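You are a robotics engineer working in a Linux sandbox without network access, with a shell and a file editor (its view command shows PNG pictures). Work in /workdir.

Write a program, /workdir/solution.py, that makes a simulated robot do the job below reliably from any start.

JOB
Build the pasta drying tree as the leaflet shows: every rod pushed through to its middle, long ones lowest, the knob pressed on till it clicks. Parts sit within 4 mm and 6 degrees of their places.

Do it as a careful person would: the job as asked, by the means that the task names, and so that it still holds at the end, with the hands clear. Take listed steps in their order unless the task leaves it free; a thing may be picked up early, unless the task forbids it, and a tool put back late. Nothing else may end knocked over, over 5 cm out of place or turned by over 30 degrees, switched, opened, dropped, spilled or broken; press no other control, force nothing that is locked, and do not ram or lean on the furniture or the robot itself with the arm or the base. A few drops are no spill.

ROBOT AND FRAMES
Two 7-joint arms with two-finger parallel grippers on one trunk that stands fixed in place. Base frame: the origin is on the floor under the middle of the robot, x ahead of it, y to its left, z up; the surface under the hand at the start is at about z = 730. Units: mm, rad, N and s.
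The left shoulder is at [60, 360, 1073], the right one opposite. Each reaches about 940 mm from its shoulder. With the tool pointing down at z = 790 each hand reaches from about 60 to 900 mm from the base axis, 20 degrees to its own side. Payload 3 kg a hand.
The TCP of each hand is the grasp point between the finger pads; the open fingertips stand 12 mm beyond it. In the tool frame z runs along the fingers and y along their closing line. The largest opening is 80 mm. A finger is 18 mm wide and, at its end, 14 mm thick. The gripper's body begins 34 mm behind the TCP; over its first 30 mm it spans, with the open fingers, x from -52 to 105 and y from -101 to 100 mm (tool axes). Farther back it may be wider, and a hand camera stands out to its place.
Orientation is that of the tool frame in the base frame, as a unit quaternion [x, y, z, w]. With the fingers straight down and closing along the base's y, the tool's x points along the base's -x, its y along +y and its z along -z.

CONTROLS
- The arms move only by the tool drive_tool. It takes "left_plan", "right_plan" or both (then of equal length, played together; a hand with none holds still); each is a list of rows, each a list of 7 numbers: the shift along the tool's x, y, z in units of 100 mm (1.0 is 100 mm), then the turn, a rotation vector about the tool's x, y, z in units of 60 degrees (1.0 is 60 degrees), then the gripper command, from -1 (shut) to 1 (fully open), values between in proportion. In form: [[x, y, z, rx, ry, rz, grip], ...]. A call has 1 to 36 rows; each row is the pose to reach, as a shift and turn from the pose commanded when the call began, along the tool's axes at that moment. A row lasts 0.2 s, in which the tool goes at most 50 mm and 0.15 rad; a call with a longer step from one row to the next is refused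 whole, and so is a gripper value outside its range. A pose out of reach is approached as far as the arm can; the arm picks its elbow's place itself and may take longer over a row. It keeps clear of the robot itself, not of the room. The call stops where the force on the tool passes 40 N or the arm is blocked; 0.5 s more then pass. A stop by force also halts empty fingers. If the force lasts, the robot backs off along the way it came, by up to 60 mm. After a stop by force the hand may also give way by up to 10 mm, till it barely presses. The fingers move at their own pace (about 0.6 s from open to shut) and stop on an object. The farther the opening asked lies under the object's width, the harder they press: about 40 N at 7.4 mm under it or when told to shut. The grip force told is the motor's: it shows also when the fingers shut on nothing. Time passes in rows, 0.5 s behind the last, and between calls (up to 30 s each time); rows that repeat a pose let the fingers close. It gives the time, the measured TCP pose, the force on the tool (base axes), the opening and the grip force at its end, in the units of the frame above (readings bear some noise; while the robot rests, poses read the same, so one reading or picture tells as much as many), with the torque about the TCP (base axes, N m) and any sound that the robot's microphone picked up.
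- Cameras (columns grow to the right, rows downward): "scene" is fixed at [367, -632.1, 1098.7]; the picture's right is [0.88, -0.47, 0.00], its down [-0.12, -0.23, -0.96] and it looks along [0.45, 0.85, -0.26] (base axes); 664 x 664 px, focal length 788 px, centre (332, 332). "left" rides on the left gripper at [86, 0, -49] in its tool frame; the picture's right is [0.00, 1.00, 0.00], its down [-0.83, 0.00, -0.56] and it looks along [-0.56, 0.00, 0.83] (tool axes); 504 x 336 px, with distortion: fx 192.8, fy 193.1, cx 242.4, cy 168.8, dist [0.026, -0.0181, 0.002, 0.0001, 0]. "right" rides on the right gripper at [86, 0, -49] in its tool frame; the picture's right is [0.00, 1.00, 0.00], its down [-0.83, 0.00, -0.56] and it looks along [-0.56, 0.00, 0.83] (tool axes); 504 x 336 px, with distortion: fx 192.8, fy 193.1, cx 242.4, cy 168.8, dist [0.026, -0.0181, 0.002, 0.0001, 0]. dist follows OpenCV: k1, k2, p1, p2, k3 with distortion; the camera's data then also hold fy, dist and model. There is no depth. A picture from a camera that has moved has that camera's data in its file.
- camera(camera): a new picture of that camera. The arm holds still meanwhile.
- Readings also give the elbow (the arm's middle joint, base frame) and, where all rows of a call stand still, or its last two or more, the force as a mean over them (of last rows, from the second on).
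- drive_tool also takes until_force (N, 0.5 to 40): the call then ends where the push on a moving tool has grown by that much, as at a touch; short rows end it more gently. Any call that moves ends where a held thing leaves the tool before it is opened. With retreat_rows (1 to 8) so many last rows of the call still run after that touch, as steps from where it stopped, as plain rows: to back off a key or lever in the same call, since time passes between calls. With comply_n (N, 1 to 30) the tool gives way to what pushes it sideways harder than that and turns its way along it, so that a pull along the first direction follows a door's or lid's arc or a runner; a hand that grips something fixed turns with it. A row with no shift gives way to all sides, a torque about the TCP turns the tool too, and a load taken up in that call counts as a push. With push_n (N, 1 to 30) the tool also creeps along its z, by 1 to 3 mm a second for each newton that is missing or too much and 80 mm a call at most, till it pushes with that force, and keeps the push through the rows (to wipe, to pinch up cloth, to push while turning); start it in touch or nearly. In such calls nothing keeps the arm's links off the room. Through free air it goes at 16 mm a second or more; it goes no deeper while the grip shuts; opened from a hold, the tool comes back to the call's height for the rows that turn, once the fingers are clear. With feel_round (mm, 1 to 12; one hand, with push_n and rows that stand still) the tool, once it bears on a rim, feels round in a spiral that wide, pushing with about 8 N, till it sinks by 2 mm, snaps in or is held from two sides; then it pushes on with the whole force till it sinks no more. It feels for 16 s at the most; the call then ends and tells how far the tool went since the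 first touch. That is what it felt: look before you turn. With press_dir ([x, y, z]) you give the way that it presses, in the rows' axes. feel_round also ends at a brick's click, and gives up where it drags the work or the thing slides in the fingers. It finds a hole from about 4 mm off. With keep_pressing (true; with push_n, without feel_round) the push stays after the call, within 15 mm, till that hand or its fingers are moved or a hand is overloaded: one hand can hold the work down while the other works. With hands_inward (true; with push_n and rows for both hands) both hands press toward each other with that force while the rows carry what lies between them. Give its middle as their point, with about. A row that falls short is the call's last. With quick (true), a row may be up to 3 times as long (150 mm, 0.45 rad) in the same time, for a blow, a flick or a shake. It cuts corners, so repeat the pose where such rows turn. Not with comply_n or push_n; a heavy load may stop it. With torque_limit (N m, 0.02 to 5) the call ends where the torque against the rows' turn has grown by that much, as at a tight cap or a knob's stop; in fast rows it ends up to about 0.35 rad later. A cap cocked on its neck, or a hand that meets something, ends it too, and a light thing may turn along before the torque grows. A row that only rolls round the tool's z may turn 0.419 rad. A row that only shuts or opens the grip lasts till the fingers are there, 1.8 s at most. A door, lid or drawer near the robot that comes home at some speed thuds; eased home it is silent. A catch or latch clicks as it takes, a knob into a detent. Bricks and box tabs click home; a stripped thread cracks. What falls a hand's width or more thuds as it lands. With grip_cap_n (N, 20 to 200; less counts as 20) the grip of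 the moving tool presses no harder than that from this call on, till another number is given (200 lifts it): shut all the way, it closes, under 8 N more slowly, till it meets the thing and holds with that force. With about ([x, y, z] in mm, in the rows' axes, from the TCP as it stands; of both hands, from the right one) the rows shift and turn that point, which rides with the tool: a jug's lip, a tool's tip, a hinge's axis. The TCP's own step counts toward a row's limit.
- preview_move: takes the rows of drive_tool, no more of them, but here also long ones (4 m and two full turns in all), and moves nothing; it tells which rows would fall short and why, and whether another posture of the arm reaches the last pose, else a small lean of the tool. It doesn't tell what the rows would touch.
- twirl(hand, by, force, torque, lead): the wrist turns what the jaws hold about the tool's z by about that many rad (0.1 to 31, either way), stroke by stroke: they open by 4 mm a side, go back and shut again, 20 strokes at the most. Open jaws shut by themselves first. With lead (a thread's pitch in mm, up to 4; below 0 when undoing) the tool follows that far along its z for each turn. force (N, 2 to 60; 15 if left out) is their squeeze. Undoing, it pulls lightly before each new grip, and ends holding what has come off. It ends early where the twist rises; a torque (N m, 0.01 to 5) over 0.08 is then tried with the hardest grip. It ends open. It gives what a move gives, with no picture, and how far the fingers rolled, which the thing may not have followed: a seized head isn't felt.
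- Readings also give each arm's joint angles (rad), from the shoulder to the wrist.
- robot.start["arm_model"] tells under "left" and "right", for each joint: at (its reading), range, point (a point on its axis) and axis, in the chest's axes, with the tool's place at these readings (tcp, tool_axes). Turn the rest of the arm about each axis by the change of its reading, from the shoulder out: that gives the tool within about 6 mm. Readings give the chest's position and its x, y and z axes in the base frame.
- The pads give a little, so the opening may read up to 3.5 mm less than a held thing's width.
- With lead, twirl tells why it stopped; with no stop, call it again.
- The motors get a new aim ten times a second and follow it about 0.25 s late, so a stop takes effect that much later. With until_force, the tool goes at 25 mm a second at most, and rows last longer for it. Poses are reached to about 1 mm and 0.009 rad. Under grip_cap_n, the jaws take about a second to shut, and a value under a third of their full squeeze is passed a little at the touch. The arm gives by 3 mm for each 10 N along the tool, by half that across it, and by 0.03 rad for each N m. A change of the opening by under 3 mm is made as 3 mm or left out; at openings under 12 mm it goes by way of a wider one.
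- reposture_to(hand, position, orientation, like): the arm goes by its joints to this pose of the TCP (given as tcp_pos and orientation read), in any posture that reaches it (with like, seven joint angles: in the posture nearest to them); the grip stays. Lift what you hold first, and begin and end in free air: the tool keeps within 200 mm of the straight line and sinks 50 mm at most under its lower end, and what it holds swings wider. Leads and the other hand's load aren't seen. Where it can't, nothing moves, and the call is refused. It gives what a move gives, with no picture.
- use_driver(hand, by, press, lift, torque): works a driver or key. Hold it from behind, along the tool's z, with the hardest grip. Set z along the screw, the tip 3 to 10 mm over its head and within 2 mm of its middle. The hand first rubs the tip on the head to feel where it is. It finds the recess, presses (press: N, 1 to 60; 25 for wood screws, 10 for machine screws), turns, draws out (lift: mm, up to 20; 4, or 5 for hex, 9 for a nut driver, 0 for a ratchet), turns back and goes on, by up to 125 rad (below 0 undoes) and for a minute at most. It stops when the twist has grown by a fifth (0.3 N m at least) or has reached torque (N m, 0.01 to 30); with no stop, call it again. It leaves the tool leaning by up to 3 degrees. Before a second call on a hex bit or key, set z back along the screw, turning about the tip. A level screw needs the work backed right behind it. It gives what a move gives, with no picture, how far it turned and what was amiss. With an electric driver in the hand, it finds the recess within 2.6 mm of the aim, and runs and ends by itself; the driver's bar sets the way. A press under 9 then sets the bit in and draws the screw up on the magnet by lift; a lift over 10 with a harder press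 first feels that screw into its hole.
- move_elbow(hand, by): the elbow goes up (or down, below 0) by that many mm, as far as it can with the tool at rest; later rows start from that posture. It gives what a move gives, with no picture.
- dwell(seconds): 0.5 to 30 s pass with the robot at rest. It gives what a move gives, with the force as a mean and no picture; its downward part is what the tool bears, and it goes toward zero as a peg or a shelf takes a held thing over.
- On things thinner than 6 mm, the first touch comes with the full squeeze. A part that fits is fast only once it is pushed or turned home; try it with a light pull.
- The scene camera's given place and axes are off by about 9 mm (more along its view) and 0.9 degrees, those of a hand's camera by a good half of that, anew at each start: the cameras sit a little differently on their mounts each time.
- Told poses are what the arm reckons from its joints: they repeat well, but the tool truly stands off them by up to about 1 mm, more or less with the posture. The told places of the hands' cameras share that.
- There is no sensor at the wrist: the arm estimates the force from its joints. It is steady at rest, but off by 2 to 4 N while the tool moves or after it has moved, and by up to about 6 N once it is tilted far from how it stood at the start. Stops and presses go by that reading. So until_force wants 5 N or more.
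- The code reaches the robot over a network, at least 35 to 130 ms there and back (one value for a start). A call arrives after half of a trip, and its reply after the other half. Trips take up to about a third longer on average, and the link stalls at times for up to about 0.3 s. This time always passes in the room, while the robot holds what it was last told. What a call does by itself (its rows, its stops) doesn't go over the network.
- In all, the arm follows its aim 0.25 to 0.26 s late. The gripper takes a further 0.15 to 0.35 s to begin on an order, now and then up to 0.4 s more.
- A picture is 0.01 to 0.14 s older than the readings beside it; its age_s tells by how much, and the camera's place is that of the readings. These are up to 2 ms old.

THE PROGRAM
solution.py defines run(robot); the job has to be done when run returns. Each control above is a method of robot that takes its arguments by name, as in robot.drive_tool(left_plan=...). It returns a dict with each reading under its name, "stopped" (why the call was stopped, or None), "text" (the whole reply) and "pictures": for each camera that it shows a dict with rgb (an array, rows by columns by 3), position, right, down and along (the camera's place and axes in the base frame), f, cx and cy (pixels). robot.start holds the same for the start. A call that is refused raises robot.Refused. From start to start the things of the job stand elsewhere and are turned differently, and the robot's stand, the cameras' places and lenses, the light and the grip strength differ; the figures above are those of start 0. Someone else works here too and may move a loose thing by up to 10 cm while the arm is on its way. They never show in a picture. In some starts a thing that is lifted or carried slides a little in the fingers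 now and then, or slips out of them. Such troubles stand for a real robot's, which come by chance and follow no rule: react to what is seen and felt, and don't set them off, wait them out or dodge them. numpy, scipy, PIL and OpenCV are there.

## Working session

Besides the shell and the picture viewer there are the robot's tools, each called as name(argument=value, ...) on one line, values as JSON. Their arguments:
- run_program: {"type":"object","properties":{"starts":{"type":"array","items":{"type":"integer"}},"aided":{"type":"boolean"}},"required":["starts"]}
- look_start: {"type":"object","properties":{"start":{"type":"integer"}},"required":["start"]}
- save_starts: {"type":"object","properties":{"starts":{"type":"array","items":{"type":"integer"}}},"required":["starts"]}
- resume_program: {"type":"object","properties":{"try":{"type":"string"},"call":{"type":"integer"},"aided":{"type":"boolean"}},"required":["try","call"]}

Start 0 reads:
clock: 0.0
left_tcp_pos: [515.3, 269.6, 1058.5]
left_orientation: [0.002, 1.0, 0.0, 0.002]
left_wrist_force: [0.0, 0.0, 0.0]
left_wrist_torque: [0.0, 0.0, 0.0]
left_gripper_width: 80.0
left_finger_force: 0.0
left_joint angles: [0.094, -0.236, 0.098, 2.367, 0.026, 1.007, 0.173]
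left_elbow: [65.1, 350.9, 1399.0]
right_tcp_pos: [553.1, -211.6, 1080.7]
right_orientation: [0.0, 1.0, 0.0, 0.0]
right_wrist_force: [0.0, 0.0, 0.0]
right_wrist_torque: [0.0, 0.0, 0.0]
right_gripper_width: 80.0
right_finger_force: 0.2
right_joint angles: [0.194, -0.105, 0.096, 2.166, 0.01, 1.08, 0.284]
right_elbow: [105.9, -343.0, 1396.1]
chest position: [0.1, -0.2, 1072.9]
chest axes: [[1.0, 0.0, 0.0], [0.0, 1.0, 0.0], [0.0, 0.0, 1.0]]
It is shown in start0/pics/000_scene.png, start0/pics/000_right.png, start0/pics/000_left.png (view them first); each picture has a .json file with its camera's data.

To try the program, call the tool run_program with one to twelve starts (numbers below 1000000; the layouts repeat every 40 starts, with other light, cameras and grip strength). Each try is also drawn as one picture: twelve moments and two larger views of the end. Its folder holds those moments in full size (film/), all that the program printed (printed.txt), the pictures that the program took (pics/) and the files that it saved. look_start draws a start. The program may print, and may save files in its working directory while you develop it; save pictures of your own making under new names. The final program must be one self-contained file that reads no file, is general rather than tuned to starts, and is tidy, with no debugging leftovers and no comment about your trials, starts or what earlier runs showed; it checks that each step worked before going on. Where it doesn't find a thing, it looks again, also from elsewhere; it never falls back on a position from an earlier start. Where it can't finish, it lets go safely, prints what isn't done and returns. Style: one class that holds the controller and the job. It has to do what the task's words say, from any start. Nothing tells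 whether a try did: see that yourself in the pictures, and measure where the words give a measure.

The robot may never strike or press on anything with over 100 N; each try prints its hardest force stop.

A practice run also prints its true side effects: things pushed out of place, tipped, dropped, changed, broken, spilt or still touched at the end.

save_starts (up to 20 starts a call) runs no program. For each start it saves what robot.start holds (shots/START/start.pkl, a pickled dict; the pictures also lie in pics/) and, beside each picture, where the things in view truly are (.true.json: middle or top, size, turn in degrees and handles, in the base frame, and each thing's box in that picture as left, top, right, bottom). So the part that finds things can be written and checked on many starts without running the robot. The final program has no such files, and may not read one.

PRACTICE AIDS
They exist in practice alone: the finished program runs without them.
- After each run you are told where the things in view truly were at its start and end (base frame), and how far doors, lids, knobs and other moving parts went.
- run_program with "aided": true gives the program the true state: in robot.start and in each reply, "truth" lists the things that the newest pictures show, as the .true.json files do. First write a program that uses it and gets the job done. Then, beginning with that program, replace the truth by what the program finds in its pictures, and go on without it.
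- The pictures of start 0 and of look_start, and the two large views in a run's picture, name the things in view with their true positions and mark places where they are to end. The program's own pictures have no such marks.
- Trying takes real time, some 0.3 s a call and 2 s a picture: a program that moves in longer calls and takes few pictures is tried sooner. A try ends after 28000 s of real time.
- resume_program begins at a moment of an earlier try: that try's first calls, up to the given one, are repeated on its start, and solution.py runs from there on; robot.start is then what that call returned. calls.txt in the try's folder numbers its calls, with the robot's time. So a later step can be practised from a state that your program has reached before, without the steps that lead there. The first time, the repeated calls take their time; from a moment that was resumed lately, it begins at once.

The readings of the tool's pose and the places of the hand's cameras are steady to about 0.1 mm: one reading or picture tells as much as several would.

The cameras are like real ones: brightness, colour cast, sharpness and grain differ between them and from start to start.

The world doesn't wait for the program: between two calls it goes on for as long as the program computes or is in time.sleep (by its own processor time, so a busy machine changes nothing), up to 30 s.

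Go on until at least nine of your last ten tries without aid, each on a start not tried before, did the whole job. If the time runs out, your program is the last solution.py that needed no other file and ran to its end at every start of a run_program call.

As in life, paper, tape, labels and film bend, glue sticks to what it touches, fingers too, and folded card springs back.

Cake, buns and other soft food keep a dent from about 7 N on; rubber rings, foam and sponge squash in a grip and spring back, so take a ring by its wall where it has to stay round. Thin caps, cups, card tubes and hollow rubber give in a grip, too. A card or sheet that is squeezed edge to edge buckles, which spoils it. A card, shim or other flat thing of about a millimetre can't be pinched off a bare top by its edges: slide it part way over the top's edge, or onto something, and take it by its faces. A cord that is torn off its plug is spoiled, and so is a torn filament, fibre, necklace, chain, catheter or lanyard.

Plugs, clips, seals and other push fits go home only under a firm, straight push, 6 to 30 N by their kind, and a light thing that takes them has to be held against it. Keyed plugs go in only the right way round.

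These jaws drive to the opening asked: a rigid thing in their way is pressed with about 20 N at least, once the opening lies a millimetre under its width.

```bash
cd /workdir; ls -laR . | head -50; cat start0/pics/*.json; nproc; free -g; python3 -V; pip list 2>/dev/null
```

```text
.:
total 16
drwxr-xr-x  4 agent agent 4096 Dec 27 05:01 .
drwxr-xr-x 22 root  root  4096 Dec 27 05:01 ..
drwxr-xr-x  2 agent agent 4096 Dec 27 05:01 pics
drwxr-xr-x  3 agent agent 4096 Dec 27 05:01 start0

./pics:
total 8
drwxr-xr-x 2 agent agent 4096 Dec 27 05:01 .
drwxr-xr-x 4 agent agent 4096 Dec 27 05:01 ..

./start0:
total 12
drwxr-xr-x 3 agent agent 4096 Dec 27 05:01 .
drwxr-xr-x 4 agent agent 4096 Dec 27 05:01 ..
drwxr-xr-x 2 agent agent 4096 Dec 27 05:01 pics

./start0/pics:
total 1216
drwxr-xr-x 2 agent agent   4096 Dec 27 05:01 .
drwxr-xr-x 3 agent agent   4096 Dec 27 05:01 ..
-rw-r--r-- 1 agent agent    268 Jan  1  1970 000_left.json
-rw-r--r-- 1 agent agent 266035 Jan  1  1970 000_left.png
-rw-r--r-- 1 agent agent    271 Jan  1  1970 000_right.json
-rw-r--r-- 1 agent agent 247616 Jan  1  1970 000_right.png
-rw-r--r-- 1 agent agent    197 Jan  1  1970 000_scene.json
-rw-r--r-- 1 agent agent 708566 Jan  1  1970 000_scene.png
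{"position": [429.1, 269.4, 1107.2], "right": [0.004, 1.0, 0.0013], "down": [0.8247, -0.004, 0.5655], "along": [0.5655, -0.0012, -0.8247], "f": 192.8, "cx": 242.4, "cy": 168.8, "fy": 193.1, "dist": [0.026, -0.0181, 0.002, 0.0001, 0], "model": "radial", "age_s": 0.022}{"position": [467.9, -211.1, 1130.0], "right": [0.0013, 1.0, 0.0005], "down": [0.8256, -0.0013, 0.5642], "along": [0.5642, -0.0003, -0.8256], "f": 192.8, "cx": 242.4, "cy": 168.8, "fy": 193.1, "dist": [0.026, -0.0181, 0.002, 0.0001, 0], "model": "radial", "age_s": 0.036}{"position": [367.0, -632.1, 1098.7], "right": [0.8826, -0.4702, 0.0], "down": [-0.1237, -0.2322, -0.9648], "along": [0.4536, 0.8515, -0.2631], "f": 788.4, "cx": 332.0, "cy": 332.0, "age_s": 0.101}2
               total        used        free      shared  buff/cache   available
Mem:               3           0           3           0           0           3
Swap:              0           0           0
Python 3.13.15
```

View /workdir/start0/pics/000_scene.png

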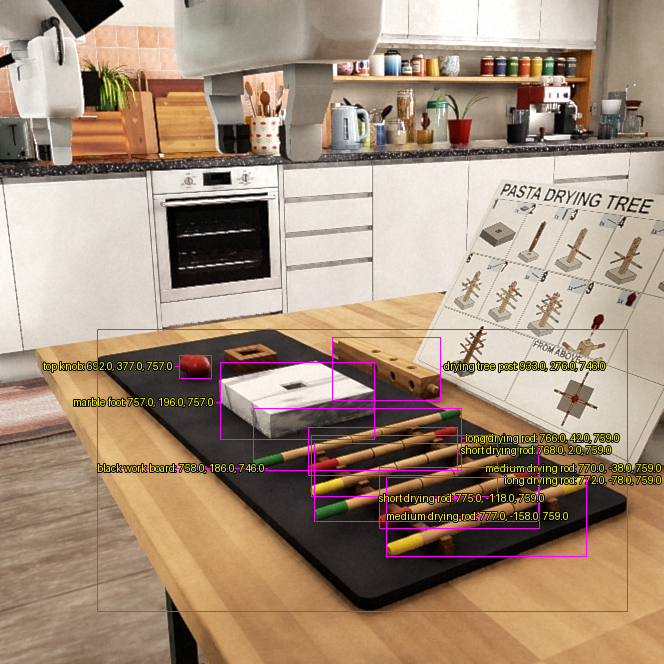

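View /workdir/start0/pics/000_right.png

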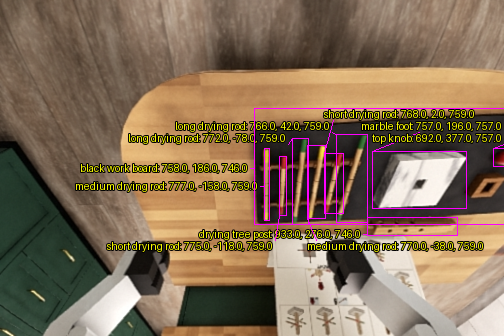

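View /workdir/start0/pics/000_left.png

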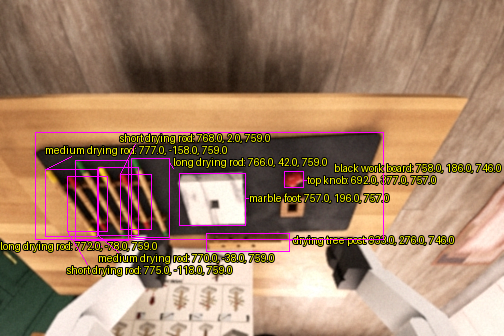

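save_starts(starts=[0,1,2,3,4,5,6,7,8,9,10,11,12,13,14,15,16,17,18,19])

```text
shots/0: start.pkl, pics/000_scene.true.json, pics/000_right.true.json, pics/000_left.true.json
shots/1: start.pkl, pics/000_scene.true.json, pics/000_right.true.json, pics/000_left.true.json
shots/2: start.pkl, pics/000_scene.true.json, pics/000_right.true.json, pics/000_left.true.json
shots/3: start.pkl, pics/000_scene.true.json, pics/000_right.true.json, pics/000_left.true.json
shots/4: start.pkl, pics/000_scene.true.json, pics/000_right.true.json, pics/000_left.true.json
shots/5: start.pkl, pics/000_scene.true.json, pics/000_right.true.json, pics/000_left.true.json
shots/6: start.pkl, pics/000_scene.true.json, pics/000_right.true.json, pics/000_left.true.json
shots/7: start.pkl, pics/000_scene.true.json, pics/000_right.true.json, pics/000_left.true.json
shots/8: start.pkl, pics/000_scene.true.json, pics/000_right.true.json, pics/000_left.true.json
shots/9: start.pkl, pics/000_scene.true.json, pics/000_right.true.json, pics/000_left.true.json
shots/10: start.pkl, pics/000_scene.true.json, pics/000_right.true.json, pics/000_left.true.json
shots/11: start.pkl, pics/000_scene.true.json, pics/000_right.true.json, pics/000_left.true.json
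shots/12: start.pkl, pics/000_scene.true.json, pics/000_right.true.json, pics/000_left.true.json
shots/13: start.pkl, pics/000_scene.true.json, pics/000_right.true.json, pics/000_left.true.json
shots/14: start.pkl, pics/000_scene.true.json, pics/000_right.true.json, pics/000_left.true.json
shots/15: start.pkl, pics/000_scene.true.json, pics/000_right.true.json, pics/000_left.true.json
shots/16: start.pkl, pics/000_scene.true.json, pics/000_right.true.json, pics/000_left.true.json
shots/17: start.pkl, pics/000_scene.true.json, pics/000_right.true.json, pics/000_left.true.json
shots/18: start.pkl, pics/000_scene.true.json, pics/000_right.true.json, pics/000_left.true.json
shots/19: start.pkl, pics/000_scene.true.json, pics/000_right.true.json, pics/000_left.true.json
```

save_starts(starts=[20,21,22,23,24,25,26,27,28,29,30,31,32,33,34,35,36,37,38,39])

```text
shots/20: start.pkl, pics/000_scene.true.json, pics/000_right.true.json, pics/000_left.true.json
shots/21: start.pkl, pics/000_scene.true.json, pics/000_right.true.json, pics/000_left.true.json
shots/22: start.pkl, pics/000_scene.true.json, pics/000_right.true.json, pics/000_left.true.json
shots/23: start.pkl, pics/000_scene.true.json, pics/000_right.true.json, pics/000_left.true.json
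shots/24: start.pkl, pics/000_scene.true.json, pics/000_right.true.json, pics/000_left.true.json
shots/25: start.pkl, pics/000_scene.true.json, pics/000_right.true.json, pics/000_left.true.json
shots/26: start.pkl, pics/000_scene.true.json, pics/000_right.true.json, pics/000_left.true.json
shots/27: start.pkl, pics/000_scene.true.json, pics/000_right.true.json, pics/000_left.true.json
shots/28: start.pkl, pics/000_scene.true.json, pics/000_right.true.json, pics/000_left.true.json
shots/29: start.pkl, pics/000_scene.true.json, pics/000_right.true.json, pics/000_left.true.json
shots/30: start.pkl, pics/000_scene.true.json, pics/000_right.true.json, pics/000_left.true.json
shots/31: start.pkl, pics/000_scene.true.json, pics/000_right.true.json, pics/000_left.true.json
shots/32: start.pkl, pics/000_scene.true.json, pics/000_right.true.json, pics/000_left.true.json
shots/33: start.pkl, pics/000_scene.true.json, pics/000_right.true.json, pics/000_left.true.json
shots/34: start.pkl, pics/000_scene.true.json, pics/000_right.true.json, pics/000_left.true.json
shots/35: start.pkl, pics/000_scene.true.json, pics/000_right.true.json, pics/000_left.true.json
shots/36: start.pkl, pics/000_scene.true.json, pics/000_right.true.json, pics/000_left.true.json
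shots/37: start.pkl, pics/000_scene.true.json, pics/000_right.true.json, pics/000_left.true.json
shots/38: start.pkl, pics/000_scene.true.json, pics/000_right.true.json, pics/000_left.true.json
shots/39: start.pkl, pics/000_scene.true.json, pics/000_right.true.json, pics/000_left.true.json
```

```bash
cd /workdir; ls -R shots/0; cat shots/0/pics/000_scene.true.json; echo; python3 -c "
import pickle, numpy as np
s=pickle.load(open('shots/0/start.pkl','rb'))
for k,v in s.items():
    if k=='pictures':
        for c,p in v.items():
            print(c,{a:(b if a!='rgb' else b.shape) for a,b in p.items()})
    else: print(k,':',v)
import scipy, cv2, PIL
print(np.__version__, scipy.__version__, cv2.__version__, PIL.__version__)
"; python3 -c "import matplotlib"; python3 -c "import torch"; python3 -c "import sklearn"; which gcc g++ cc
```

```text
shots/0:
pics
start.pkl

shots/0/pics:
000_left.json
000_left.png
000_left.true.json
000_right.json
000_right.png
000_right.true.json
000_scene.json
000_scene.png
000_scene.true.json
{"time_s": 0.0, "things": [{"name": "marble foot", "centre": [757.0, 196.0, 757.0], "size": [140.0, 140.0, 30.0], "yaw": -87.0, "tilt": 0, "foot_top_z": [742.0, 772.0], "box": [220, 362, 374, 439]}, {"name": "drying tree post", "centre": [933.0, 276.0, 746.0], "size": [32.0, 32.0, 246.0], "yaw": 157.0, "tilt": 90, "foot_top_z": [730.0, 762.0], "box": [332, 337, 440, 400]}, {"name": "long drying rod", "centre": [772.0, -78.0, 759.0], "size": [260.0, 10.0, 10.0], "yaw": 3.0, "tilt": 0, "foot_top_z": [754.0, 764.0], "box": [314, 443, 538, 521]}, {"name": "long drying rod", "centre": [766.0, 42.0, 759.0], "size": [260.0, 10.0, 10.0], "yaw": 3.0, "tilt": 0, "foot_top_z": [754.0, 764.0], "box": [253, 408, 461, 470]}, {"name": "medium drying rod", "centre": [777.0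, -158.0, 759.0], "size": [220.0, 10.0, 10.0], "yaw": 3.0, "tilt": 0, "foot_top_z": [754.0, 764.0], "box": [386, 477, 586, 556]}, {"name": "medium drying rod", "centre": [770.0, -38.0, 759.0], "size": [220.0, 10.0, 10.0], "yaw": 3.0, "tilt": 0, "foot_top_z": [754.0, 764.0], "box": [311, 435, 497, 496]}, {"name": "short drying rod", "centre": [768.0, 2.0, 759.0], "size": [180.0, 10.0, 10.0], "yaw": 3.0, "tilt": 0, "foot_top_z": [754.0, 764.0], "box": [308, 427, 457, 475]}, {"name": "short drying rod", "centre": [775.0, -118.0, 759.0], "size": [180.0, 10.0, 10.0], "yaw": 3.0, "tilt": 0, "foot_top_z": [754.0, 764.0], "box": [379, 467, 539, 528]}, {"name": "top knob", "centre": [692.0, 377.0, 757.0], "size": [31.0, 31.0, 41.0], "yaw": 6.0, "tilt": 95, "foot_top_z": [738.0, 777.0], "box": [179, 355, 211, 378]}, {"name": "black work board", "centre": [758.0, 186.0, 746.0], "size": [740.0, 300.0, 32.0], "yaw": -87.0, "tilt": 0, "foot_top_z": [730.0, 762.0], "box": [97, 329, 627, 611]}]}
stopped : None
text : clock: 0.0
left_tcp_pos: [515.3, 269.6, 1058.5]
left_orientation: [0.002, 1.0, 0.0, 0.002]
left_wrist_force: [0.0, 0.0, 0.0]
left_wrist_torque: [0.0, 0.0, 0.0]
left_gripper_width: 80.0
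left_finger_force: 0.0
left_joint angles: [0.094, -0.236, 0.098, 2.367, 0.026, 1.007, 0.173]
left_elbow: [65.1, 350.9, 1399.0]
right_tcp_pos: [553.1, -211.6, 1080.7]
right_orientation: [0.0, 1.0, 0.0, 0.0]
right_wrist_force: [0.0, 0.0, 0.0]
right_wrist_torque: [0.0, 0.0, 0.0]
right_gripper_width: 80.0
right_finger_force: 0.2
right_joint angles: [0.194, -0.105, 0.096, 2.166, 0.01, 1.08, 0.284]
right_elbow: [105.9, -343.0, 1396.1]
chest position: [0.1, -0.2, 1072.9]
chest axes: [[1.0, 0.0, 0.0], [0.0, 1.0, 0.0], [0.0, 0.0, 1.0]]
clock : 0.0
left_tcp_pos : [515.3, 269.6, 1058.5]
left_orientation : [0.002, 1.0, 0.0, 0.002]
left_wrist_force : [0.0, 0.0, 0.0]
left_wrist_torque : [0.0, 0.0, 0.0]
left_gripper_width : 80.0
left_finger_force : 0.0
left_joint angles : [0.094, -0.236, 0.098, 2.367, 0.026, 1.007, 0.173]
left_elbow : [65.1, 350.9, 1399.0]
right_tcp_pos : [553.1, -211.6, 1080.7]
right_orientation : [0.0, 1.0, 0.0, 0.0]
right_wrist_force : [0.0, 0.0, 0.0]
right_wrist_torque : [0.0, 0.0, 0.0]
right_gripper_width : 80.0
right_finger_force : 0.2
right_joint angles : [0.194, -0.105, 0.096, 2.166, 0.01, 1.08, 0.284]
right_elbow : [105.9, -343.0, 1396.1]
chest position : [0.1, -0.2, 1072.9]
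chest axes : [[1.0, 0.0, 0.0], [0.0, 1.0, 0.0], [0.0, 0.0, 1.0]]
scene {'position': array([ 367. , -632.1, 1098.7]), 'right': array([ 0.8826, -0.4702,  0.    ]), 'down': array([-0.1237, -0.2322, -0.9648]), 'along': array([ 0.4536,  0.8515, -0.2631]), 'f': 788.4, 'cx': 332.0, 'cy': 332.0, 'age_s': 0.101, 'rgb': (664, 664, 3)}
right {'position': array([ 467.9, -211.1, 1130. ]), 'right': array([1.3e-03, 1.0e+00, 5.0e-04]), 'down': array([ 0.8256, -0.0013,  0.5642]), 'along': array([ 5.642e-01, -3.000e-04, -8.256e-01]), 'f': 192.8, 'cx': 242.4, 'cy': 168.8, 'fy': 193.1, 'dist': array([ 0.026 , -0.0181,  0.002 ,  0.0001,  0.    ]), 'model': 'radial', 'age_s': 0.036, 'rgb': (336, 504, 3)}
left {'position': array([ 429.1,  269.4, 1107.2]), 'right': array([0.004 , 1.    , 0.0013]), 'down': array([ 0.8247, -0.004 ,  0.5655]), 'along': array([ 0.5655, -0.0012, -0.8247]), 'f': 192.8, 'cx': 242.4, 'cy': 168.8, 'fy': 193.1, 'dist': array([ 0.026 , -0.0181,  0.002 ,  0.0001,  0.    ]), 'model': 'radial', 'age_s': 0.022, 'rgb': (336, 504, 3)}
arm_model : {'left': {'at': [0.09425, -0.23649, 0.09809, 2.36684, 0.02601, 1.00775, 0.17261], 'range': [[-2.86234, 2.86234], [-1.72788, 1.72788], [-2.86234, 2.86234], [0.10472, 3.03687], [-2.86234, 2.86234], [-0.57596, 3.12414], [-3.64774, 2.07694]], 'point': [[60.0, 360.0, 0.0], [60.0, 360.0, 0.0], [-13.7, 367.0, 307.2], [65.0, 351.4, 326.4], [428.1, 284.9, 192.2], [428.1, 284.9, 192.2], [515.0, 269.5, 85.4]], 'axis': [[0.0, 0.0, -1.0], [0.0942, 0.9956, 0.0], [0.2332, -0.0221, -0.9722], [0.1885, 0.9818, 0.0229], [-0.834, 0.1477, 0.5316], [0.1749, 0.9846, 0.0009], [-0.0027, -0.0004, 1.0]], 'slides': [False, False, False, False, False, False, False], 'tcp': [515.3, 269.5, -14.6], 'tool_axes': [[-1.0, 0.0033, -0.0027], [0.0033, 1.0, 0.0005], [0.0027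, 0.0004, -1.0]]}, 'right': {'at': [0.19426, -0.10455, 0.09547, 2.16543, 0.011, 1.07966, 0.28466], 'range': [[-2.86234, 2.86234], [-1.72788, 1.72788], [-2.86234, 2.86234], [0.10472, 3.03687], [-2.86234, 2.86234], [-0.57596, 3.12414], [-3.64774, 2.07694]], 'point': [[60.0, -360.0, 0.0], [60.0, -360.0, 0.0], [27.7, -366.4, 314.3], [106.3, -342.9, 322.8], [468.5, -236.2, 214.7], [468.5, -236.2, 214.7], [553.0, -211.6, 107.8]], 'axis': [[0.0, 0.0, 1.0], [-0.193, 0.9812, 0.0], [-0.1023, -0.0201, 0.9945], [-0.2852, 0.9584, -0.0099], [0.8468, 0.2471, -0.4711], [-0.2802, 0.9599, -0.0002], [0.0007, 0.0, -1.0]], 'slides': [False, False, False, False, False, False, False], 'tcp': [553.1, -211.6, 7.8], 'tool_axes': [[-1.0, 0.0006, -0.0007], [0.0006, 1.0, 0.0], [0.0007, 0.0, -1.0]]}}
2.3.5 1.16.1 4.12.0 12.3.0Traceback (most recent call last):
  File "<string>", line 1, in <module>
    import matplotlib
ModuleNotFoundError: No module named 'matplotlib'
Traceback (most recent call last):
  File "<string>", line 1, in <module>
    import torch
ModuleNotFoundError: No module named 'torch'
Traceback (most recent call last):
  File "<string>", line 1, in <module>
    import sklearn
ModuleNotFoundError: No module named 'sklearn'
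which: no gcc in (/usr/local/sbin:/usr/local/bin:/usr/sbin:/usr/bin:/sbin:/bin)
which: no g++ in (/usr/local/sbin:/usr/local/bin:/usr/sbin:/usr/bin:/sbin:/bin)
which: no cc in (/usr/local/sbin:/usr/local/bin:/usr/sbin:/usr/bin:/sbin:/bin)
```

```bash
cd /workdir; mkdir -p dev/v; python3 -c "
from PIL import Image
for k in range(5):
    W=Image.new('RGB',(4*500,2*500))
    for i in range(8):
        im=Image.open(f'shots/{k*8+i}/pics/000_scene.png').resize((500,500),Image.LANCZOS)
        W.paste(im,((i%4)*500,(i//4)*500))
    W.save(f'dev/v/scenes{k}.png')
im=Image.open('shots/0/pics/000_scene.png').crop((400,170,664,480)).resize((1056,1240),Image.BICUBIC).save('dev/v/leaf0.png')
"
python3 - <<'E'
import json
for i in range(40):
    th={}
    for c in ['scene','left','right']:
        for t in json.load(open(f'/workdir/shots/{i}/pics/000_{c}.true.json'))['things']:
            th[(t['name'],tuple(t['centre']))]=t
    print('---',i)
    for t in th.values():
        if 'rod' in t['name'] and i>3: continue
        print('  ',t['name'],t['centre'],t['size'],t['yaw'],t['tilt'],t['foot_top_z'])
    print('   rods',[(t['size'][0],t['centre'][:2]) for t in th.values() if 'rod' in t['name']])
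E
```

```text
--- 0
   marble foot [757.0, 196.0, 757.0] [140.0, 140.0, 30.0] -87.0 0 [742.0, 772.0]
   drying tree post [933.0, 276.0, 746.0] [32.0, 32.0, 246.0] 157.0 90 [730.0, 762.0]
   long drying rod [772.0, -78.0, 759.0] [260.0, 10.0, 10.0] 3.0 0 [754.0, 764.0]
   long drying rod [766.0, 42.0, 759.0] [260.0, 10.0, 10.0] 3.0 0 [754.0, 764.0]
   medium drying rod [777.0, -158.0, 759.0] [220.0, 10.0, 10.0] 3.0 0 [754.0, 764.0]
   medium drying rod [770.0, -38.0, 759.0] [220.0, 10.0, 10.0] 3.0 0 [754.0, 764.0]
   short drying rod [768.0, 2.0, 759.0] [180.0, 10.0, 10.0] 3.0 0 [754.0, 764.0]
   short drying rod [775.0, -118.0, 759.0] [180.0, 10.0, 10.0] 3.0 0 [754.0, 764.0]
   top knob [692.0, 377.0, 757.0] [31.0, 31.0, 41.0] 6.0 95 [738.0, 777.0]
   black work board [758.0, 186.0, 746.0] [740.0, 300.0, 32.0] -87.0 0 [730.0, 762.0]
   rods [(260.0, [772.0, -78.0]), (260.0, [766.0, 42.0]), (220.0, [777.0, -158.0]), (220.0, [770.0, -38.0]), (180.0, [768.0, 2.0]), (180.0, [775.0, -118.0])]
--- 1
   marble foot [751.0, 194.0, 757.0] [140.0, 140.0, 30.0] -88.0 0 [742.0, 772.0]
   drying tree post [778.0, 489.0, 758.0] [32.0, 32.0, 246.0] -139.0 90 [742.0, 774.0]
   long drying rod [760.0, -80.0, 759.0] [260.0, 10.0, 10.0] 2.0 0 [754.0, 764.0]
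   long drying rod [756.0, 40.0, 759.0] [260.0, 10.0, 10.0] 2.0 0 [754.0, 764.0]
   medium drying rod [763.0, -160.0, 759.0] [220.0, 10.0, 10.0] 2.0 0 [754.0, 764.0]
   medium drying rod [759.0, -40.0, 759.0] [220.0, 10.0, 10.0] 2.0 0 [754.0, 764.0]
   short drying rod [758.0, 0.0, 759.0] [180.0, 10.0, 10.0] 2.0 0 [754.0, 764.0]
   short drying rod [761.0, -120.0, 759.0] [180.0, 10.0, 10.0] 2.0 0 [754.0, 764.0]
   top knob [673.0, 510.0, 757.0] [31.0, 31.0, 41.0] -43.0 95 [740.0, 775.0]
   black work board [752.0, 184.0, 746.0] [740.0, 300.0, 32.0] -88.0 0 [730.0, 762.0]
   rods [(260.0, [760.0, -80.0]), (260.0, [756.0, 40.0]), (220.0, [763.0, -160.0]), (220.0, [759.0, -40.0]), (180.0, [758.0, 0.0]), (180.0, [761.0, -120.0])]
--- 2
   marble foot [789.0, 137.0, 757.0] [140.0, 140.0, 30.0] -89.0 0 [742.0, 772.0]
   drying tree post [813.0, 480.0, 758.0] [32.0, 32.0, 246.0] -97.0 90 [742.0, 774.0]
   long drying rod [795.0, -138.0, 759.0] [260.0, 10.0, 10.0] 1.0 0 [754.0, 764.0]
   long drying rod [792.0, -18.0, 759.0] [260.0, 10.0, 10.0] 1.0 0 [754.0, 764.0]
   medium drying rod [796.0, -218.0, 759.0] [220.0, 10.0, 10.0] 1.0 0 [754.0, 764.0]
   medium drying rod [794.0, -98.0, 759.0] [220.0, 10.0, 10.0] 1.0 0 [754.0, 764.0]
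   short drying rod [793.0, -58.0, 759.0] [180.0, 10.0, 10.0] 1.0 0 [754.0, 764.0]
   short drying rod [795.0, -178.0, 759.0] [180.0, 10.0, 10.0] 1.0 0 [754.0, 764.0]
   top knob [750.0, 310.0, 757.0] [31.0, 31.0, 41.0] -33.0 95 [740.0, 775.0]
   black work board [789.0, 127.0, 746.0] [740.0, 300.0, 32.0] -89.0 0 [730.0, 762.0]
   rods [(260.0, [795.0, -138.0]), (260.0, [792.0, -18.0]), (220.0, [796.0, -218.0]), (220.0, [794.0, -98.0]), (180.0, [793.0, -58.0]), (180.0, [795.0, -178.0])]
--- 3
   marble foot [729.0, 59.0, 757.0] [140.0, 140.0, 30.0] -84.0 0 [742.0, 772.0]
   drying tree post [826.0, 179.0, 865.0] [32.0, 32.0, 246.0] -99.0 0 [742.0, 988.0]
   long drying rod [760.0, -215.0, 759.0] [260.0, 10.0, 10.0] 6.0 0 [754.0, 764.0]
   long drying rod [746.0, -95.0, 759.0] [260.0, 10.0, 10.0] 6.0 0 [754.0, 764.0]
   medium drying rod [768.0, -294.0, 759.0] [220.0, 10.0, 10.0] 6.0 0 [754.0, 764.0]
   medium drying rod [755.0, -175.0, 759.0] [220.0, 10.0, 10.0] 6.0 0 [754.0, 764.0]
   short drying rod [751.0, -135.0, 759.0] [180.0, 10.0, 10.0] 6.0 0 [754.0, 764.0]
   short drying rod [764.0, -254.0, 759.0] [180.0, 10.0, 10.0] 6.0 0 [754.0, 764.0]
   top knob [621.0, 65.0, 757.0] [31.0, 31.0, 41.0] -25.0 95 [738.0, 777.0]
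   black work board [730.0, 49.0, 746.0] [740.0, 300.0, 32.0] -84.0 0 [730.0, 762.0]
   rods [(260.0, [760.0, -215.0]), (260.0, [746.0, -95.0]), (220.0, [768.0, -294.0]), (220.0, [755.0, -175.0]), (180.0, [751.0, -135.0]), (180.0, [764.0, -254.0])]
--- 4
   marble foot [750.0, 80.0, 757.0] [140.0, 140.0, 30.0] -89.0 0 [742.0, 772.0]
   drying tree post [877.0, 205.0, 758.0] [32.0, 32.0, 246.0] 4.0 90 [742.0, 774.0]
   top knob [648.0, 244.0, 757.0] [31.0, 31.0, 41.0] -83.0 95 [740.0, 775.0]
   black work board [751.0, 70.0, 746.0] [740.0, 300.0, 32.0] -89.0 0 [730.0, 762.0]
   rods [(260.0, [757.0, -195.0]), (260.0, [754.0, -75.0]), (220.0, [758.0, -275.0]), (220.0, [756.0, -155.0]), (180.0, [755.0, -115.0]), (180.0, [758.0, -235.0])]
--- 5
   marble foot [753.0, 45.0, 757.0] [140.0, 140.0, 30.0] -90.0 0 [742.0, 772.0]
   drying tree post [854.0, 268.0, 758.0] [32.0, 32.0, 246.0] -175.0 90 [742.0, 774.0]
   top knob [701.0, 280.0, 757.0] [31.0, 31.0, 41.0] -70.0 95 [740.0, 775.0]
   rods [(260.0, [755.0, -230.0]), (260.0, [754.0, -110.0]), (220.0, [755.0, -310.0]), (220.0, [754.0, -190.0]), (180.0, [754.0, -150.0]), (180.0, [755.0, -270.0])]
--- 6
   marble foot [760.0, 140.0, 757.0] [140.0, 140.0, 30.0] -87.0 0 [742.0, 772.0]
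   drying tree post [791.0, 429.0, 758.0] [32.0, 32.0, 246.0] 102.0 90 [742.0, 774.0]
   top knob [679.0, 441.0, 757.0] [31.0, 31.0, 41.0] -91.0 95 [740.0, 775.0]
   black work board [760.0, 130.0, 746.0] [740.0, 300.0, 32.0] -87.0 0 [730.0, 762.0]
   rods [(260.0, [772.0, -135.0]), (260.0, [767.0, -15.0]), (220.0, [776.0, -215.0]), (220.0, [770.0, -95.0]), (180.0, [769.0, -55.0]), (180.0, [774.0, -175.0])]
--- 7
   marble foot [708.0, 108.0, 757.0] [140.0, 140.0, 30.0] -89.0 0 [742.0, 772.0]
   drying tree post [772.0, 244.0, 758.0] [32.0, 32.0, 246.0] 102.0 90 [742.0, 774.0]
   top knob [596.0, 297.0, 757.0] [31.0, 31.0, 41.0] 145.0 95 [740.0, 775.0]
   black work board [708.0, 98.0, 746.0] [740.0, 300.0, 32.0] -89.0 0 [730.0, 762.0]
   rods [(260.0, [714.0, -167.0]), (260.0, [711.0, -47.0]), (220.0, [716.0, -247.0]), (220.0, [713.0, -127.0]), (180.0, [712.0, -87.0]), (180.0, [715.0, -207.0])]
--- 8
   marble foot [720.0, 132.0, 757.0] [140.0, 140.0, 30.0] -93.0 0 [742.0, 772.0]
   drying tree post [836.0, 174.0, 758.0] [32.0, 32.0, 246.0] 171.0 90 [742.0, 774.0]
   top knob [662.0, 429.0, 757.0] [31.0, 31.0, 41.0] -105.0 95 [740.0, 775.0]
   black work board [720.0, 122.0, 746.0] [740.0, 300.0, 32.0] -93.0 0 [730.0, 762.0]
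   rods [(260.0, [706.0, -143.0]), (260.0, [712.0, -23.0]), (220.0, [702.0, -223.0]), (220.0, [708.0, -103.0]), (180.0, [710.0, -63.0]), (180.0, [704.0, -183.0])]
--- 9
   marble foot [726.0, 43.0, 757.0] [140.0, 140.0, 30.0] -89.0 0 [742.0, 772.0]
   drying tree post [851.0, 229.0, 758.0] [32.0, 32.0, 246.0] 164.0 90 [742.0, 774.0]
   top knob [632.0, 303.0, 757.0] [31.0, 31.0, 41.0] -142.0 95 [740.0, 775.0]
   black work board [726.0, 33.0, 746.0] [740.0, 300.0, 32.0] -89.0 0 [730.0, 762.0]
   rods [(260.0, [729.0, -232.0]), (260.0, [728.0, -112.0]), (220.0, [730.0, -312.0]), (220.0, [729.0, -192.0]), (180.0, [728.0, -152.0]), (180.0, [730.0, -272.0])]
--- 10
   marble foot [787.0, 157.0, 757.0] [140.0, 140.0, 30.0] -88.0 0 [742.0, 772.0]
   drying tree post [900.0, 294.0, 758.0] [32.0, 32.0, 246.0] 23.0 90 [742.0, 774.0]
   top knob [686.0, 453.0, 757.0] [31.0, 31.0, 41.0] 89.0 95 [740.0, 775.0]
   black work board [788.0, 147.0, 746.0] [740.0, 300.0, 32.0] -88.0 0 [730.0, 762.0]
   rods [(260.0, [796.0, -118.0]), (260.0, [792.0, 2.0]), (220.0, [799.0, -198.0]), (220.0, [795.0, -78.0]), (180.0, [794.0, -38.0]), (180.0, [797.0, -158.0])]
--- 11
   marble foot [743.0, 145.0, 757.0] [140.0, 140.0, 30.0] -90.0 0 [742.0, 772.0]
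   drying tree post [870.0, 210.0, 758.0] [32.0, 32.0, 246.0] -7.0 90 [742.0, 774.0]
   top knob [730.0, 469.0, 757.0] [31.0, 31.0, 41.0] 99.0 95 [740.0, 775.0]
   rods [(260.0, [742.0, -130.0]), (260.0, [742.0, -10.0]), (220.0, [742.0, -210.0]), (220.0, [742.0, -90.0]), (180.0, [742.0, -50.0]), (180.0, [742.0, -170.0])]
--- 12
   marble foot [760.0, 5.0, 757.0] [140.0, 140.0, 30.0] -91.0 0 [742.0, 772.0]
   drying tree post [884.0, 103.0, 758.0] [32.0, 32.0, 246.0] -176.0 90 [742.0, 774.0]
   top knob [697.0, 298.0, 757.0] [31.0, 31.0, 41.0] -30.0 95 [740.0, 775.0]
   rods [(260.0, [757.0, -270.0]), (260.0, [758.0, -150.0]), (220.0, [756.0, -350.0]), (220.0, [757.0, -230.0]), (180.0, [758.0, -190.0]), (180.0, [757.0, -310.0])]
--- 13
   marble foot [760.0, 182.0, 757.0] [140.0, 140.0, 30.0] -88.0 0 [742.0, 772.0]
   drying tree post [853.0, 413.0, 758.0] [32.0, 32.0, 246.0] 26.0 90 [742.0, 774.0]
   top knob [716.0, 345.0, 757.0] [31.0, 31.0, 41.0] 119.0 95 [740.0, 775.0]
   black work board [760.0, 172.0, 746.0] [740.0, 300.0, 32.0] -88.0 0 [730.0, 762.0]
   rods [(260.0, [768.0, -93.0]), (260.0, [765.0, 27.0]), (220.0, [771.0, -173.0]), (220.0, [767.0, -53.0]), (180.0, [766.0, -13.0]), (180.0, [770.0, -133.0])]
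--- 14
   marble foot [785.0, 130.0, 757.0] [140.0, 140.0, 30.0] -85.0 0 [742.0, 772.0]
   drying tree post [891.0, 196.0, 758.0] [32.0, 32.0, 246.0] 174.0 90 [742.0, 774.0]
   top knob [680.0, 133.0, 757.0] [31.0, 31.0, 41.0] -41.0 95 [740.0, 775.0]
   black work board [786.0, 121.0, 746.0] [740.0, 300.0, 32.0] -85.0 0 [730.0, 762.0]
   rods [(260.0, [808.0, -144.0]), (260.0, [798.0, -24.0]), (220.0, [815.0, -223.0]), (220.0, [805.0, -104.0]), (180.0, [802.0, -64.0]), (180.0, [812.0, -183.0])]
--- 15
   marble foot [792.0, 103.0, 757.0] [140.0, 140.0, 30.0] -92.0 0 [742.0, 772.0]
   drying tree post [903.0, 353.0, 758.0] [32.0, 32.0, 246.0] -12.0 90 [742.0, 774.0]
   top knob [756.0, 459.0, 757.0] [31.0, 31.0, 41.0] -113.0 95 [740.0, 775.0]
   black work board [791.0, 93.0, 746.0] [740.0, 300.0, 32.0] -92.0 0 [730.0, 762.0]
   rods [(260.0, [781.0, -172.0]), (260.0, [786.0, -52.0]), (220.0, [778.0, -252.0]), (220.0, [783.0, -132.0]), (180.0, [784.0, -92.0]), (180.0, [780.0, -212.0])]
--- 16
   marble foot [740.0, 63.0, 757.0] [140.0, 140.0, 30.0] -87.0 0 [742.0, 772.0]
   drying tree post [797.0, 367.0, 758.0] [32.0, 32.0, 246.0] 79.0 90 [742.0, 774.0]
   top knob [658.0, 359.0, 757.0] [31.0, 31.0, 41.0] -163.0 95 [740.0, 775.0]
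   black work board [740.0, 53.0, 746.0] [740.0, 300.0, 32.0] -87.0 0 [730.0, 762.0]
   rods [(260.0, [753.0, -211.0]), (260.0, [747.0, -91.0]), (220.0, [757.0, -291.0]), (220.0, [751.0, -171.0]), (180.0, [749.0, -131.0]), (180.0, [755.0, -251.0])]
--- 17
   marble foot [724.0, 63.0, 757.0] [140.0, 140.0, 30.0] -91.0 0 [742.0, 772.0]
   drying tree post [810.0, 178.0, 758.0] [32.0, 32.0, 246.0] -178.0 90 [742.0, 774.0]
   top knob [702.0, 232.0, 757.0] [31.0, 31.0, 41.0] -35.0 95 [740.0, 775.0]
   black work board [724.0, 53.0, 746.0] [740.0, 300.0, 32.0] -91.0 0 [730.0, 762.0]
   rods [(260.0, [720.0, -212.0]), (260.0, [722.0, -92.0]), (220.0, [718.0, -292.0]), (220.0, [720.0, -172.0]), (180.0, [721.0, -132.0]), (180.0, [719.0, -252.0])]
--- 18
   marble foot [732.0, 61.0, 757.0] [140.0, 140.0, 30.0] -88.0 0 [742.0, 772.0]
   drying tree post [804.0, 308.0, 758.0] [32.0, 32.0, 246.0] -81.0 90 [742.0, 774.0]
   top knob [616.0, 142.0, 757.0] [31.0, 31.0, 41.0] 161.0 95 [740.0, 775.0]
   black work board [732.0, 51.0, 746.0] [740.0, 300.0, 32.0] -88.0 0 [730.0, 762.0]
   rods [(260.0, [741.0, -214.0]), (260.0, [737.0, -94.0]), (220.0, [744.0, -294.0]), (220.0, [740.0, -174.0]), (180.0, [738.0, -134.0]), (180.0, [742.0, -254.0])]
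--- 19
   marble foot [778.0, 125.0, 757.0] [140.0, 140.0, 30.0] -91.0 0 [742.0, 772.0]
   drying tree post [909.0, 247.0, 758.0] [32.0, 32.0, 246.0] 176.0 90 [742.0, 774.0]
   top knob [701.0, 455.0, 757.0] [31.0, 31.0, 41.0] -176.0 95 [740.0, 775.0]
   black work board [777.0, 115.0, 746.0] [740.0, 300.0, 32.0] -91.0 0 [730.0, 762.0]
   rods [(260.0, [773.0, -150.0]), (260.0, [775.0, -30.0]), (220.0, [772.0, -230.0]), (220.0, [774.0, -110.0]), (180.0, [774.0, -70.0]), (180.0, [772.0, -190.0])]
--- 20
   marble foot [726.0, -30.0, 757.0] [140.0, 140.0, 30.0] -93.0 0 [742.0, 772.0]
   drying tree post [773.0, 232.0, 758.0] [32.0, 32.0, 246.0] -97.0 90 [742.0, 774.0]
   top knob [631.0, 235.0, 757.0] [31.0, 31.0, 41.0] 89.0 95 [740.0, 775.0]
   black work board [725.0, -40.0, 746.0] [740.0, 300.0, 32.0] -93.0 0 [730.0, 762.0]
   rods [(260.0, [713.0, -305.0]), (260.0, [718.0, -185.0]), (220.0, [709.0, -385.0]), (220.0, [715.0, -265.0]), (180.0, [717.0, -225.0]), (180.0, [711.0, -345.0])]
--- 21
   marble foot [740.0, 79.0, 757.0] [140.0, 140.0, 30.0] -93.0 0 [742.0, 772.0]
   drying tree post [851.0, 276.0, 758.0] [32.0, 32.0, 246.0] 33.0 90 [742.0, 774.0]
   top knob [631.0, 216.0, 757.0] [31.0, 31.0, 41.0] 47.0 95 [740.0, 775.0]
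   black work board [739.0, 69.0, 746.0] [740.0, 300.0, 32.0] -93.0 0 [730.0, 762.0]
   rods [(260.0, [727.0, -196.0]), (260.0, [733.0, -76.0]), (220.0, [724.0, -276.0]), (220.0, [729.0, -156.0]), (180.0, [731.0, -116.0]), (180.0, [726.0, -236.0])]
--- 22
   marble foot [733.0, 86.0, 757.0] [140.0, 140.0, 30.0] -91.0 0 [742.0, 772.0]
   drying tree post [780.0, 441.0, 758.0] [32.0, 32.0, 246.0] 81.0 90 [742.0, 774.0]
   top knob [616.0, 150.0, 757.0] [31.0, 31.0, 41.0] 83.0 95 [740.0, 775.0]
   black work board [733.0, 76.0, 746.0] [740.0, 300.0, 32.0] -91.0 0 [730.0, 762.0]
   rods [(260.0, [730.0, -189.0]), (260.0, [732.0, -69.0]), (220.0, [729.0, -269.0]), (220.0, [731.0, -149.0]), (180.0, [731.0, -109.0]), (180.0, [730.0, -229.0])]
--- 23
   marble foot [742.0, 39.0, 757.0] [140.0, 140.0, 30.0] -94.0 0 [742.0, 772.0]
   drying tree post [867.0, 162.0, 758.0] [32.0, 32.0, 246.0] -13.0 90 [742.0, 774.0]
   top knob [759.0, 291.0, 757.0] [31.0, 31.0, 41.0] -47.0 95 [740.0, 775.0]
   black work board [741.0, 29.0, 746.0] [740.0, 300.0, 32.0] -94.0 0 [730.0, 762.0]
   rods [(260.0, [721.0, -235.0]), (260.0, [730.0, -116.0]), (220.0, [715.0, -315.0]), (220.0, [724.0, -195.0]), (180.0, [727.0, -156.0]), (180.0, [718.0, -275.0])]
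--- 24
   marble foot [738.0, 10.0, 757.0] [140.0, 140.0, 30.0] -93.0 0 [742.0, 772.0]
   drying tree post [814.0, 133.0, 758.0] [32.0, 32.0, 246.0] 73.0 90 [742.0, 774.0]
   top knob [758.0, 285.0, 757.0] [31.0, 31.0, 41.0] -114.0 95 [740.0, 775.0]
   black work board [737.0, 0.0, 746.0] [740.0, 300.0, 32.0] -93.0 0 [730.0, 762.0]
   rods [(260.0, [724.0, -265.0]), (260.0, [730.0, -145.0]), (220.0, [720.0, -345.0]), (220.0, [726.0, -225.0]), (180.0, [728.0, -185.0]), (180.0, [722.0, -305.0])]
--- 25
   marble foot [746.0, 108.0, 757.0] [140.0, 140.0, 30.0] -88.0 0 [742.0, 772.0]
   drying tree post [811.0, 233.0, 758.0] [32.0, 32.0, 246.0] -104.0 90 [742.0, 774.0]
   top knob [674.0, 436.0, 757.0] [31.0, 31.0, 41.0] -56.0 95 [740.0, 775.0]
   black work board [746.0, 98.0, 746.0] [740.0, 300.0, 32.0] -88.0 0 [730.0, 762.0]
   rods [(260.0, [754.0, -167.0]), (260.0, [750.0, -47.0]), (220.0, [756.0, -247.0]), (220.0, [753.0, -127.0]), (180.0, [752.0, -87.0]), (180.0, [755.0, -207.0])]
--- 26
   marble foot [756.0, 80.0, 757.0] [140.0, 140.0, 30.0] -90.0 0 [742.0, 772.0]
   drying tree post [832.0, 319.0, 758.0] [32.0, 32.0, 246.0] -149.0 90 [742.0, 774.0]
   top knob [708.0, 299.0, 757.0] [31.0, 31.0, 41.0] 161.0 95 [740.0, 775.0]
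   black work board [756.0, 70.0, 746.0] [740.0, 300.0, 32.0] -90.0 0 [730.0, 762.0]
   rods [(260.0, [755.0, -195.0]), (260.0, [756.0, -75.0]), (220.0, [755.0, -275.0]), (220.0, [756.0, -155.0]), (180.0, [756.0, -115.0]), (180.0, [755.0, -235.0])]
--- 27
   marble foot [722.0, 38.0, 757.0] [140.0, 140.0, 30.0] -93.0 0 [742.0, 772.0]
   drying tree post [778.0, 288.0, 758.0] [32.0, 32.0, 246.0] 69.0 90 [742.0, 774.0]
   top knob [695.0, 223.0, 757.0] [31.0, 31.0, 41.0] -5.0 95 [740.0, 775.0]
   black work board [722.0, 28.0, 746.0] [740.0, 300.0, 32.0] -93.0 0 [730.0, 762.0]
   rods [(260.0, [707.0, -236.0]), (260.0, [713.0, -117.0]), (220.0, [702.0, -316.0]), (220.0, [709.0, -196.0]), (180.0, [711.0, -157.0]), (180.0, [704.0, -276.0])]
--- 28
   marble foot [813.0, 86.0, 757.0] [140.0, 140.0, 30.0] -93.0 0 [742.0, 772.0]
   drying tree post [866.0, 328.0, 758.0] [32.0, 32.0, 246.0] -85.0 90 [742.0, 774.0]
   top knob [791.0, 426.0, 757.0] [31.0, 31.0, 41.0] -92.0 95 [740.0, 775.0]
   black work board [812.0, 76.0, 746.0] [740.0, 300.0, 32.0] -93.0 0 [730.0, 762.0]
   rods [(260.0, [798.0, -189.0]), (260.0, [805.0, -69.0]), (220.0, [794.0, -269.0]), (220.0, [800.0, -149.0]), (180.0, [802.0, -109.0]), (180.0, [796.0, -229.0])]
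--- 29
   marble foot [776.0, 14.0, 757.0] [140.0, 140.0, 30.0] -92.0 0 [742.0, 772.0]
   drying tree post [815.0, 357.0, 758.0] [32.0, 32.0, 246.0] -31.0 90 [742.0, 774.0]
   top knob [665.0, 116.0, 757.0] [31.0, 31.0, 41.0] 34.0 95 [740.0, 775.0]
   black work board [776.0, 4.0, 746.0] [740.0, 300.0, 32.0] -92.0 0 [730.0, 762.0]
   rods [(260.0, [766.0, -261.0]), (260.0, [770.0, -141.0]), (220.0, [763.0, -341.0]), (220.0, [768.0, -221.0]), (180.0, [769.0, -181.0]), (180.0, [765.0, -301.0])]
--- 30
   marble foot [749.0, 91.0, 757.0] [140.0, 140.0, 30.0] -91.0 0 [742.0, 772.0]
   drying tree post [854.0, 107.0, 758.0] [32.0, 32.0, 246.0] -163.0 90 [742.0, 774.0]
   top knob [677.0, 293.0, 757.0] [31.0, 31.0, 41.0] 61.0 95 [740.0, 775.0]
   black work board [749.0, 81.0, 746.0] [740.0, 300.0, 32.0] -91.0 0 [730.0, 762.0]
   rods [(260.0, [747.0, -184.0]), (260.0, [748.0, -64.0]), (220.0, [746.0, -264.0]), (220.0, [747.0, -144.0]), (180.0, [748.0, -104.0]), (180.0, [746.0, -224.0])]
--- 31
   marble foot [743.0, 68.0, 757.0] [140.0, 140.0, 30.0] -93.0 0 [742.0, 772.0]
   drying tree post [852.0, 96.0, 758.0] [32.0, 32.0, 246.0] 7.0 90 [742.0, 774.0]
   top knob [677.0, 357.0, 757.0] [31.0, 31.0, 41.0] 60.0 95 [740.0, 775.0]
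   black work board [742.0, 58.0, 746.0] [740.0, 300.0, 32.0] -93.0 0 [730.0, 762.0]
   rods [(260.0, [727.0, -206.0]), (260.0, [734.0, -87.0]), (220.0, [722.0, -286.0]), (220.0, [729.0, -166.0]), (180.0, [732.0, -127.0]), (180.0, [725.0, -246.0])]
--- 32
   marble foot [749.0, 59.0, 757.0] [140.0, 140.0, 30.0] -91.0 0 [742.0, 772.0]
   drying tree post [807.0, 323.0, 758.0] [32.0, 32.0, 246.0] -139.0 90 [742.0, 774.0]
   top knob [674.0, 215.0, 757.0] [31.0, 31.0, 41.0] -79.0 95 [740.0, 775.0]
   black work board [749.0, 49.0, 746.0] [740.0, 300.0, 32.0] -91.0 0 [730.0, 762.0]
   rods [(260.0, [746.0, -216.0]), (260.0, [747.0, -96.0]), (220.0, [745.0, -296.0]), (220.0, [746.0, -176.0]), (180.0, [747.0, -136.0]), (180.0, [746.0, -256.0])]
--- 33
   marble foot [729.0, 104.0, 757.0] [140.0, 140.0, 30.0] -86.0 0 [742.0, 772.0]
   drying tree post [834.0, 223.0, 758.0] [32.0, 32.0, 246.0] -158.0 90 [742.0, 774.0]
   top knob [630.0, 267.0, 757.0] [31.0, 31.0, 41.0] 6.0 95 [740.0, 775.0]
   black work board [730.0, 94.0, 746.0] [740.0, 300.0, 32.0] -86.0 0 [730.0, 762.0]
   rods [(260.0, [749.0, -170.0]), (260.0, [740.0, -50.0]), (220.0, [755.0, -250.0]), (220.0, [746.0, -130.0]), (180.0, [743.0, -90.0]), (180.0, [752.0, -210.0])]
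--- 34
   marble foot [721.0, 185.0, 757.0] [140.0, 140.0, 30.0] -93.0 0 [742.0, 772.0]
   drying tree post [782.0, 507.0, 758.0] [32.0, 32.0, 246.0] -81.0 90 [742.0, 774.0]
   top knob [630.0, 485.0, 757.0] [31.0, 31.0, 41.0] -26.0 95 [740.0, 775.0]
   black work board [720.0, 175.0, 746.0] [740.0, 300.0, 32.0] -93.0 0 [730.0, 762.0]
   rods [(260.0, [704.0, -89.0]), (260.0, [711.0, 30.0]), (220.0, [699.0, -169.0]), (220.0, [706.0, -50.0]), (180.0, [709.0, -10.0]), (180.0, [702.0, -129.0])]
--- 35
   marble foot [755.0, 225.0, 757.0] [140.0, 140.0, 30.0] -91.0 0 [742.0, 772.0]
   drying tree post [875.0, 390.0, 758.0] [32.0, 32.0, 246.0] 26.0 90 [742.0, 774.0]
   top knob [747.0, 567.0, 757.0] [31.0, 31.0, 41.0] -169.0 95 [740.0, 775.0]
   black work board [754.0, 215.0, 746.0] [740.0, 300.0, 32.0] -91.0 0 [730.0, 762.0]
   rods [(260.0, [751.0, -50.0]), (260.0, [753.0, 70.0]), (220.0, [750.0, -130.0]), (220.0, [751.0, -10.0]), (180.0, [752.0, 30.0]), (180.0, [750.0, -90.0])]
--- 36
   marble foot [727.0, 211.0, 757.0] [140.0, 140.0, 30.0] -86.0 0 [742.0, 772.0]
   drying tree post [718.0, 567.0, 758.0] [32.0, 32.0, 246.0] 83.0 90 [742.0, 774.0]
   top knob [618.0, 176.0, 757.0] [31.0, 31.0, 41.0] -154.0 95 [740.0, 775.0]
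   black work board [728.0, 201.0, 746.0] [740.0, 300.0, 32.0] -86.0 0 [730.0, 762.0]
   rods [(260.0, [748.0, -64.0]), (260.0, [739.0, 56.0]), (220.0, [754.0, -143.0]), (220.0, [745.0, -24.0]), (180.0, [742.0, 16.0]), (180.0, [751.0, -103.0])]
--- 37
   marble foot [730.0, 165.0, 757.0] [140.0, 140.0, 30.0] -90.0 0 [742.0, 772.0]
   drying tree post [855.0, 147.0, 758.0] [32.0, 32.0, 246.0] -169.0 90 [742.0, 774.0]
   top knob [668.0, 489.0, 757.0] [31.0, 31.0, 41.0] 94.0 95 [740.0, 775.0]
   black work board [730.0, 155.0, 746.0] [740.0, 300.0, 32.0] -90.0 0 [730.0, 762.0]
   rods [(260.0, [732.0, -110.0]), (260.0, [731.0, 10.0]), (220.0, [733.0, -190.0]), (220.0, [732.0, -70.0]), (180.0, [731.0, -30.0]), (180.0, [732.0, -150.0])]
--- 38
   marble foot [725.0, 84.0, 757.0] [140.0, 140.0, 30.0] -94.0 0 [742.0, 772.0]
   drying tree post [779.0, 342.0, 758.0] [32.0, 32.0, 246.0] -117.0 90 [742.0, 774.0]
   top knob [616.0, 243.0, 757.0] [31.0, 31.0, 41.0] -169.0 95 [740.0, 775.0]
   black work board [724.0, 74.0, 746.0] [740.0, 300.0, 32.0] -94.0 0 [730.0, 762.0]
   rods [(260.0, [706.0, -190.0]), (260.0, [714.0, -71.0]), (220.0, [700.0, -270.0]), (220.0, [709.0, -150.0]), (180.0, [711.0, -111.0]), (180.0, [703.0, -230.0])]
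--- 39
   marble foot [729.0, 75.0, 757.0] [140.0, 140.0, 30.0] -93.0 0 [742.0, 772.0]
   drying tree post [819.0, 211.0, 758.0] [32.0, 32.0, 246.0] 87.0 90 [742.0, 774.0]
   top knob [681.0, 429.0, 757.0] [31.0, 31.0, 41.0] 12.0 95 [740.0, 775.0]
   black work board [729.0, 65.0, 746.0] [740.0, 300.0, 32.0] -93.0 0 [730.0, 762.0]
   rods [(260.0, [715.0, -200.0]), (260.0, [721.0, -80.0]), (220.0, [710.0, -279.0]), (220.0, [717.0, -160.0]), (180.0, [719.0, -120.0]), (180.0, [712.0, -240.0])]
```

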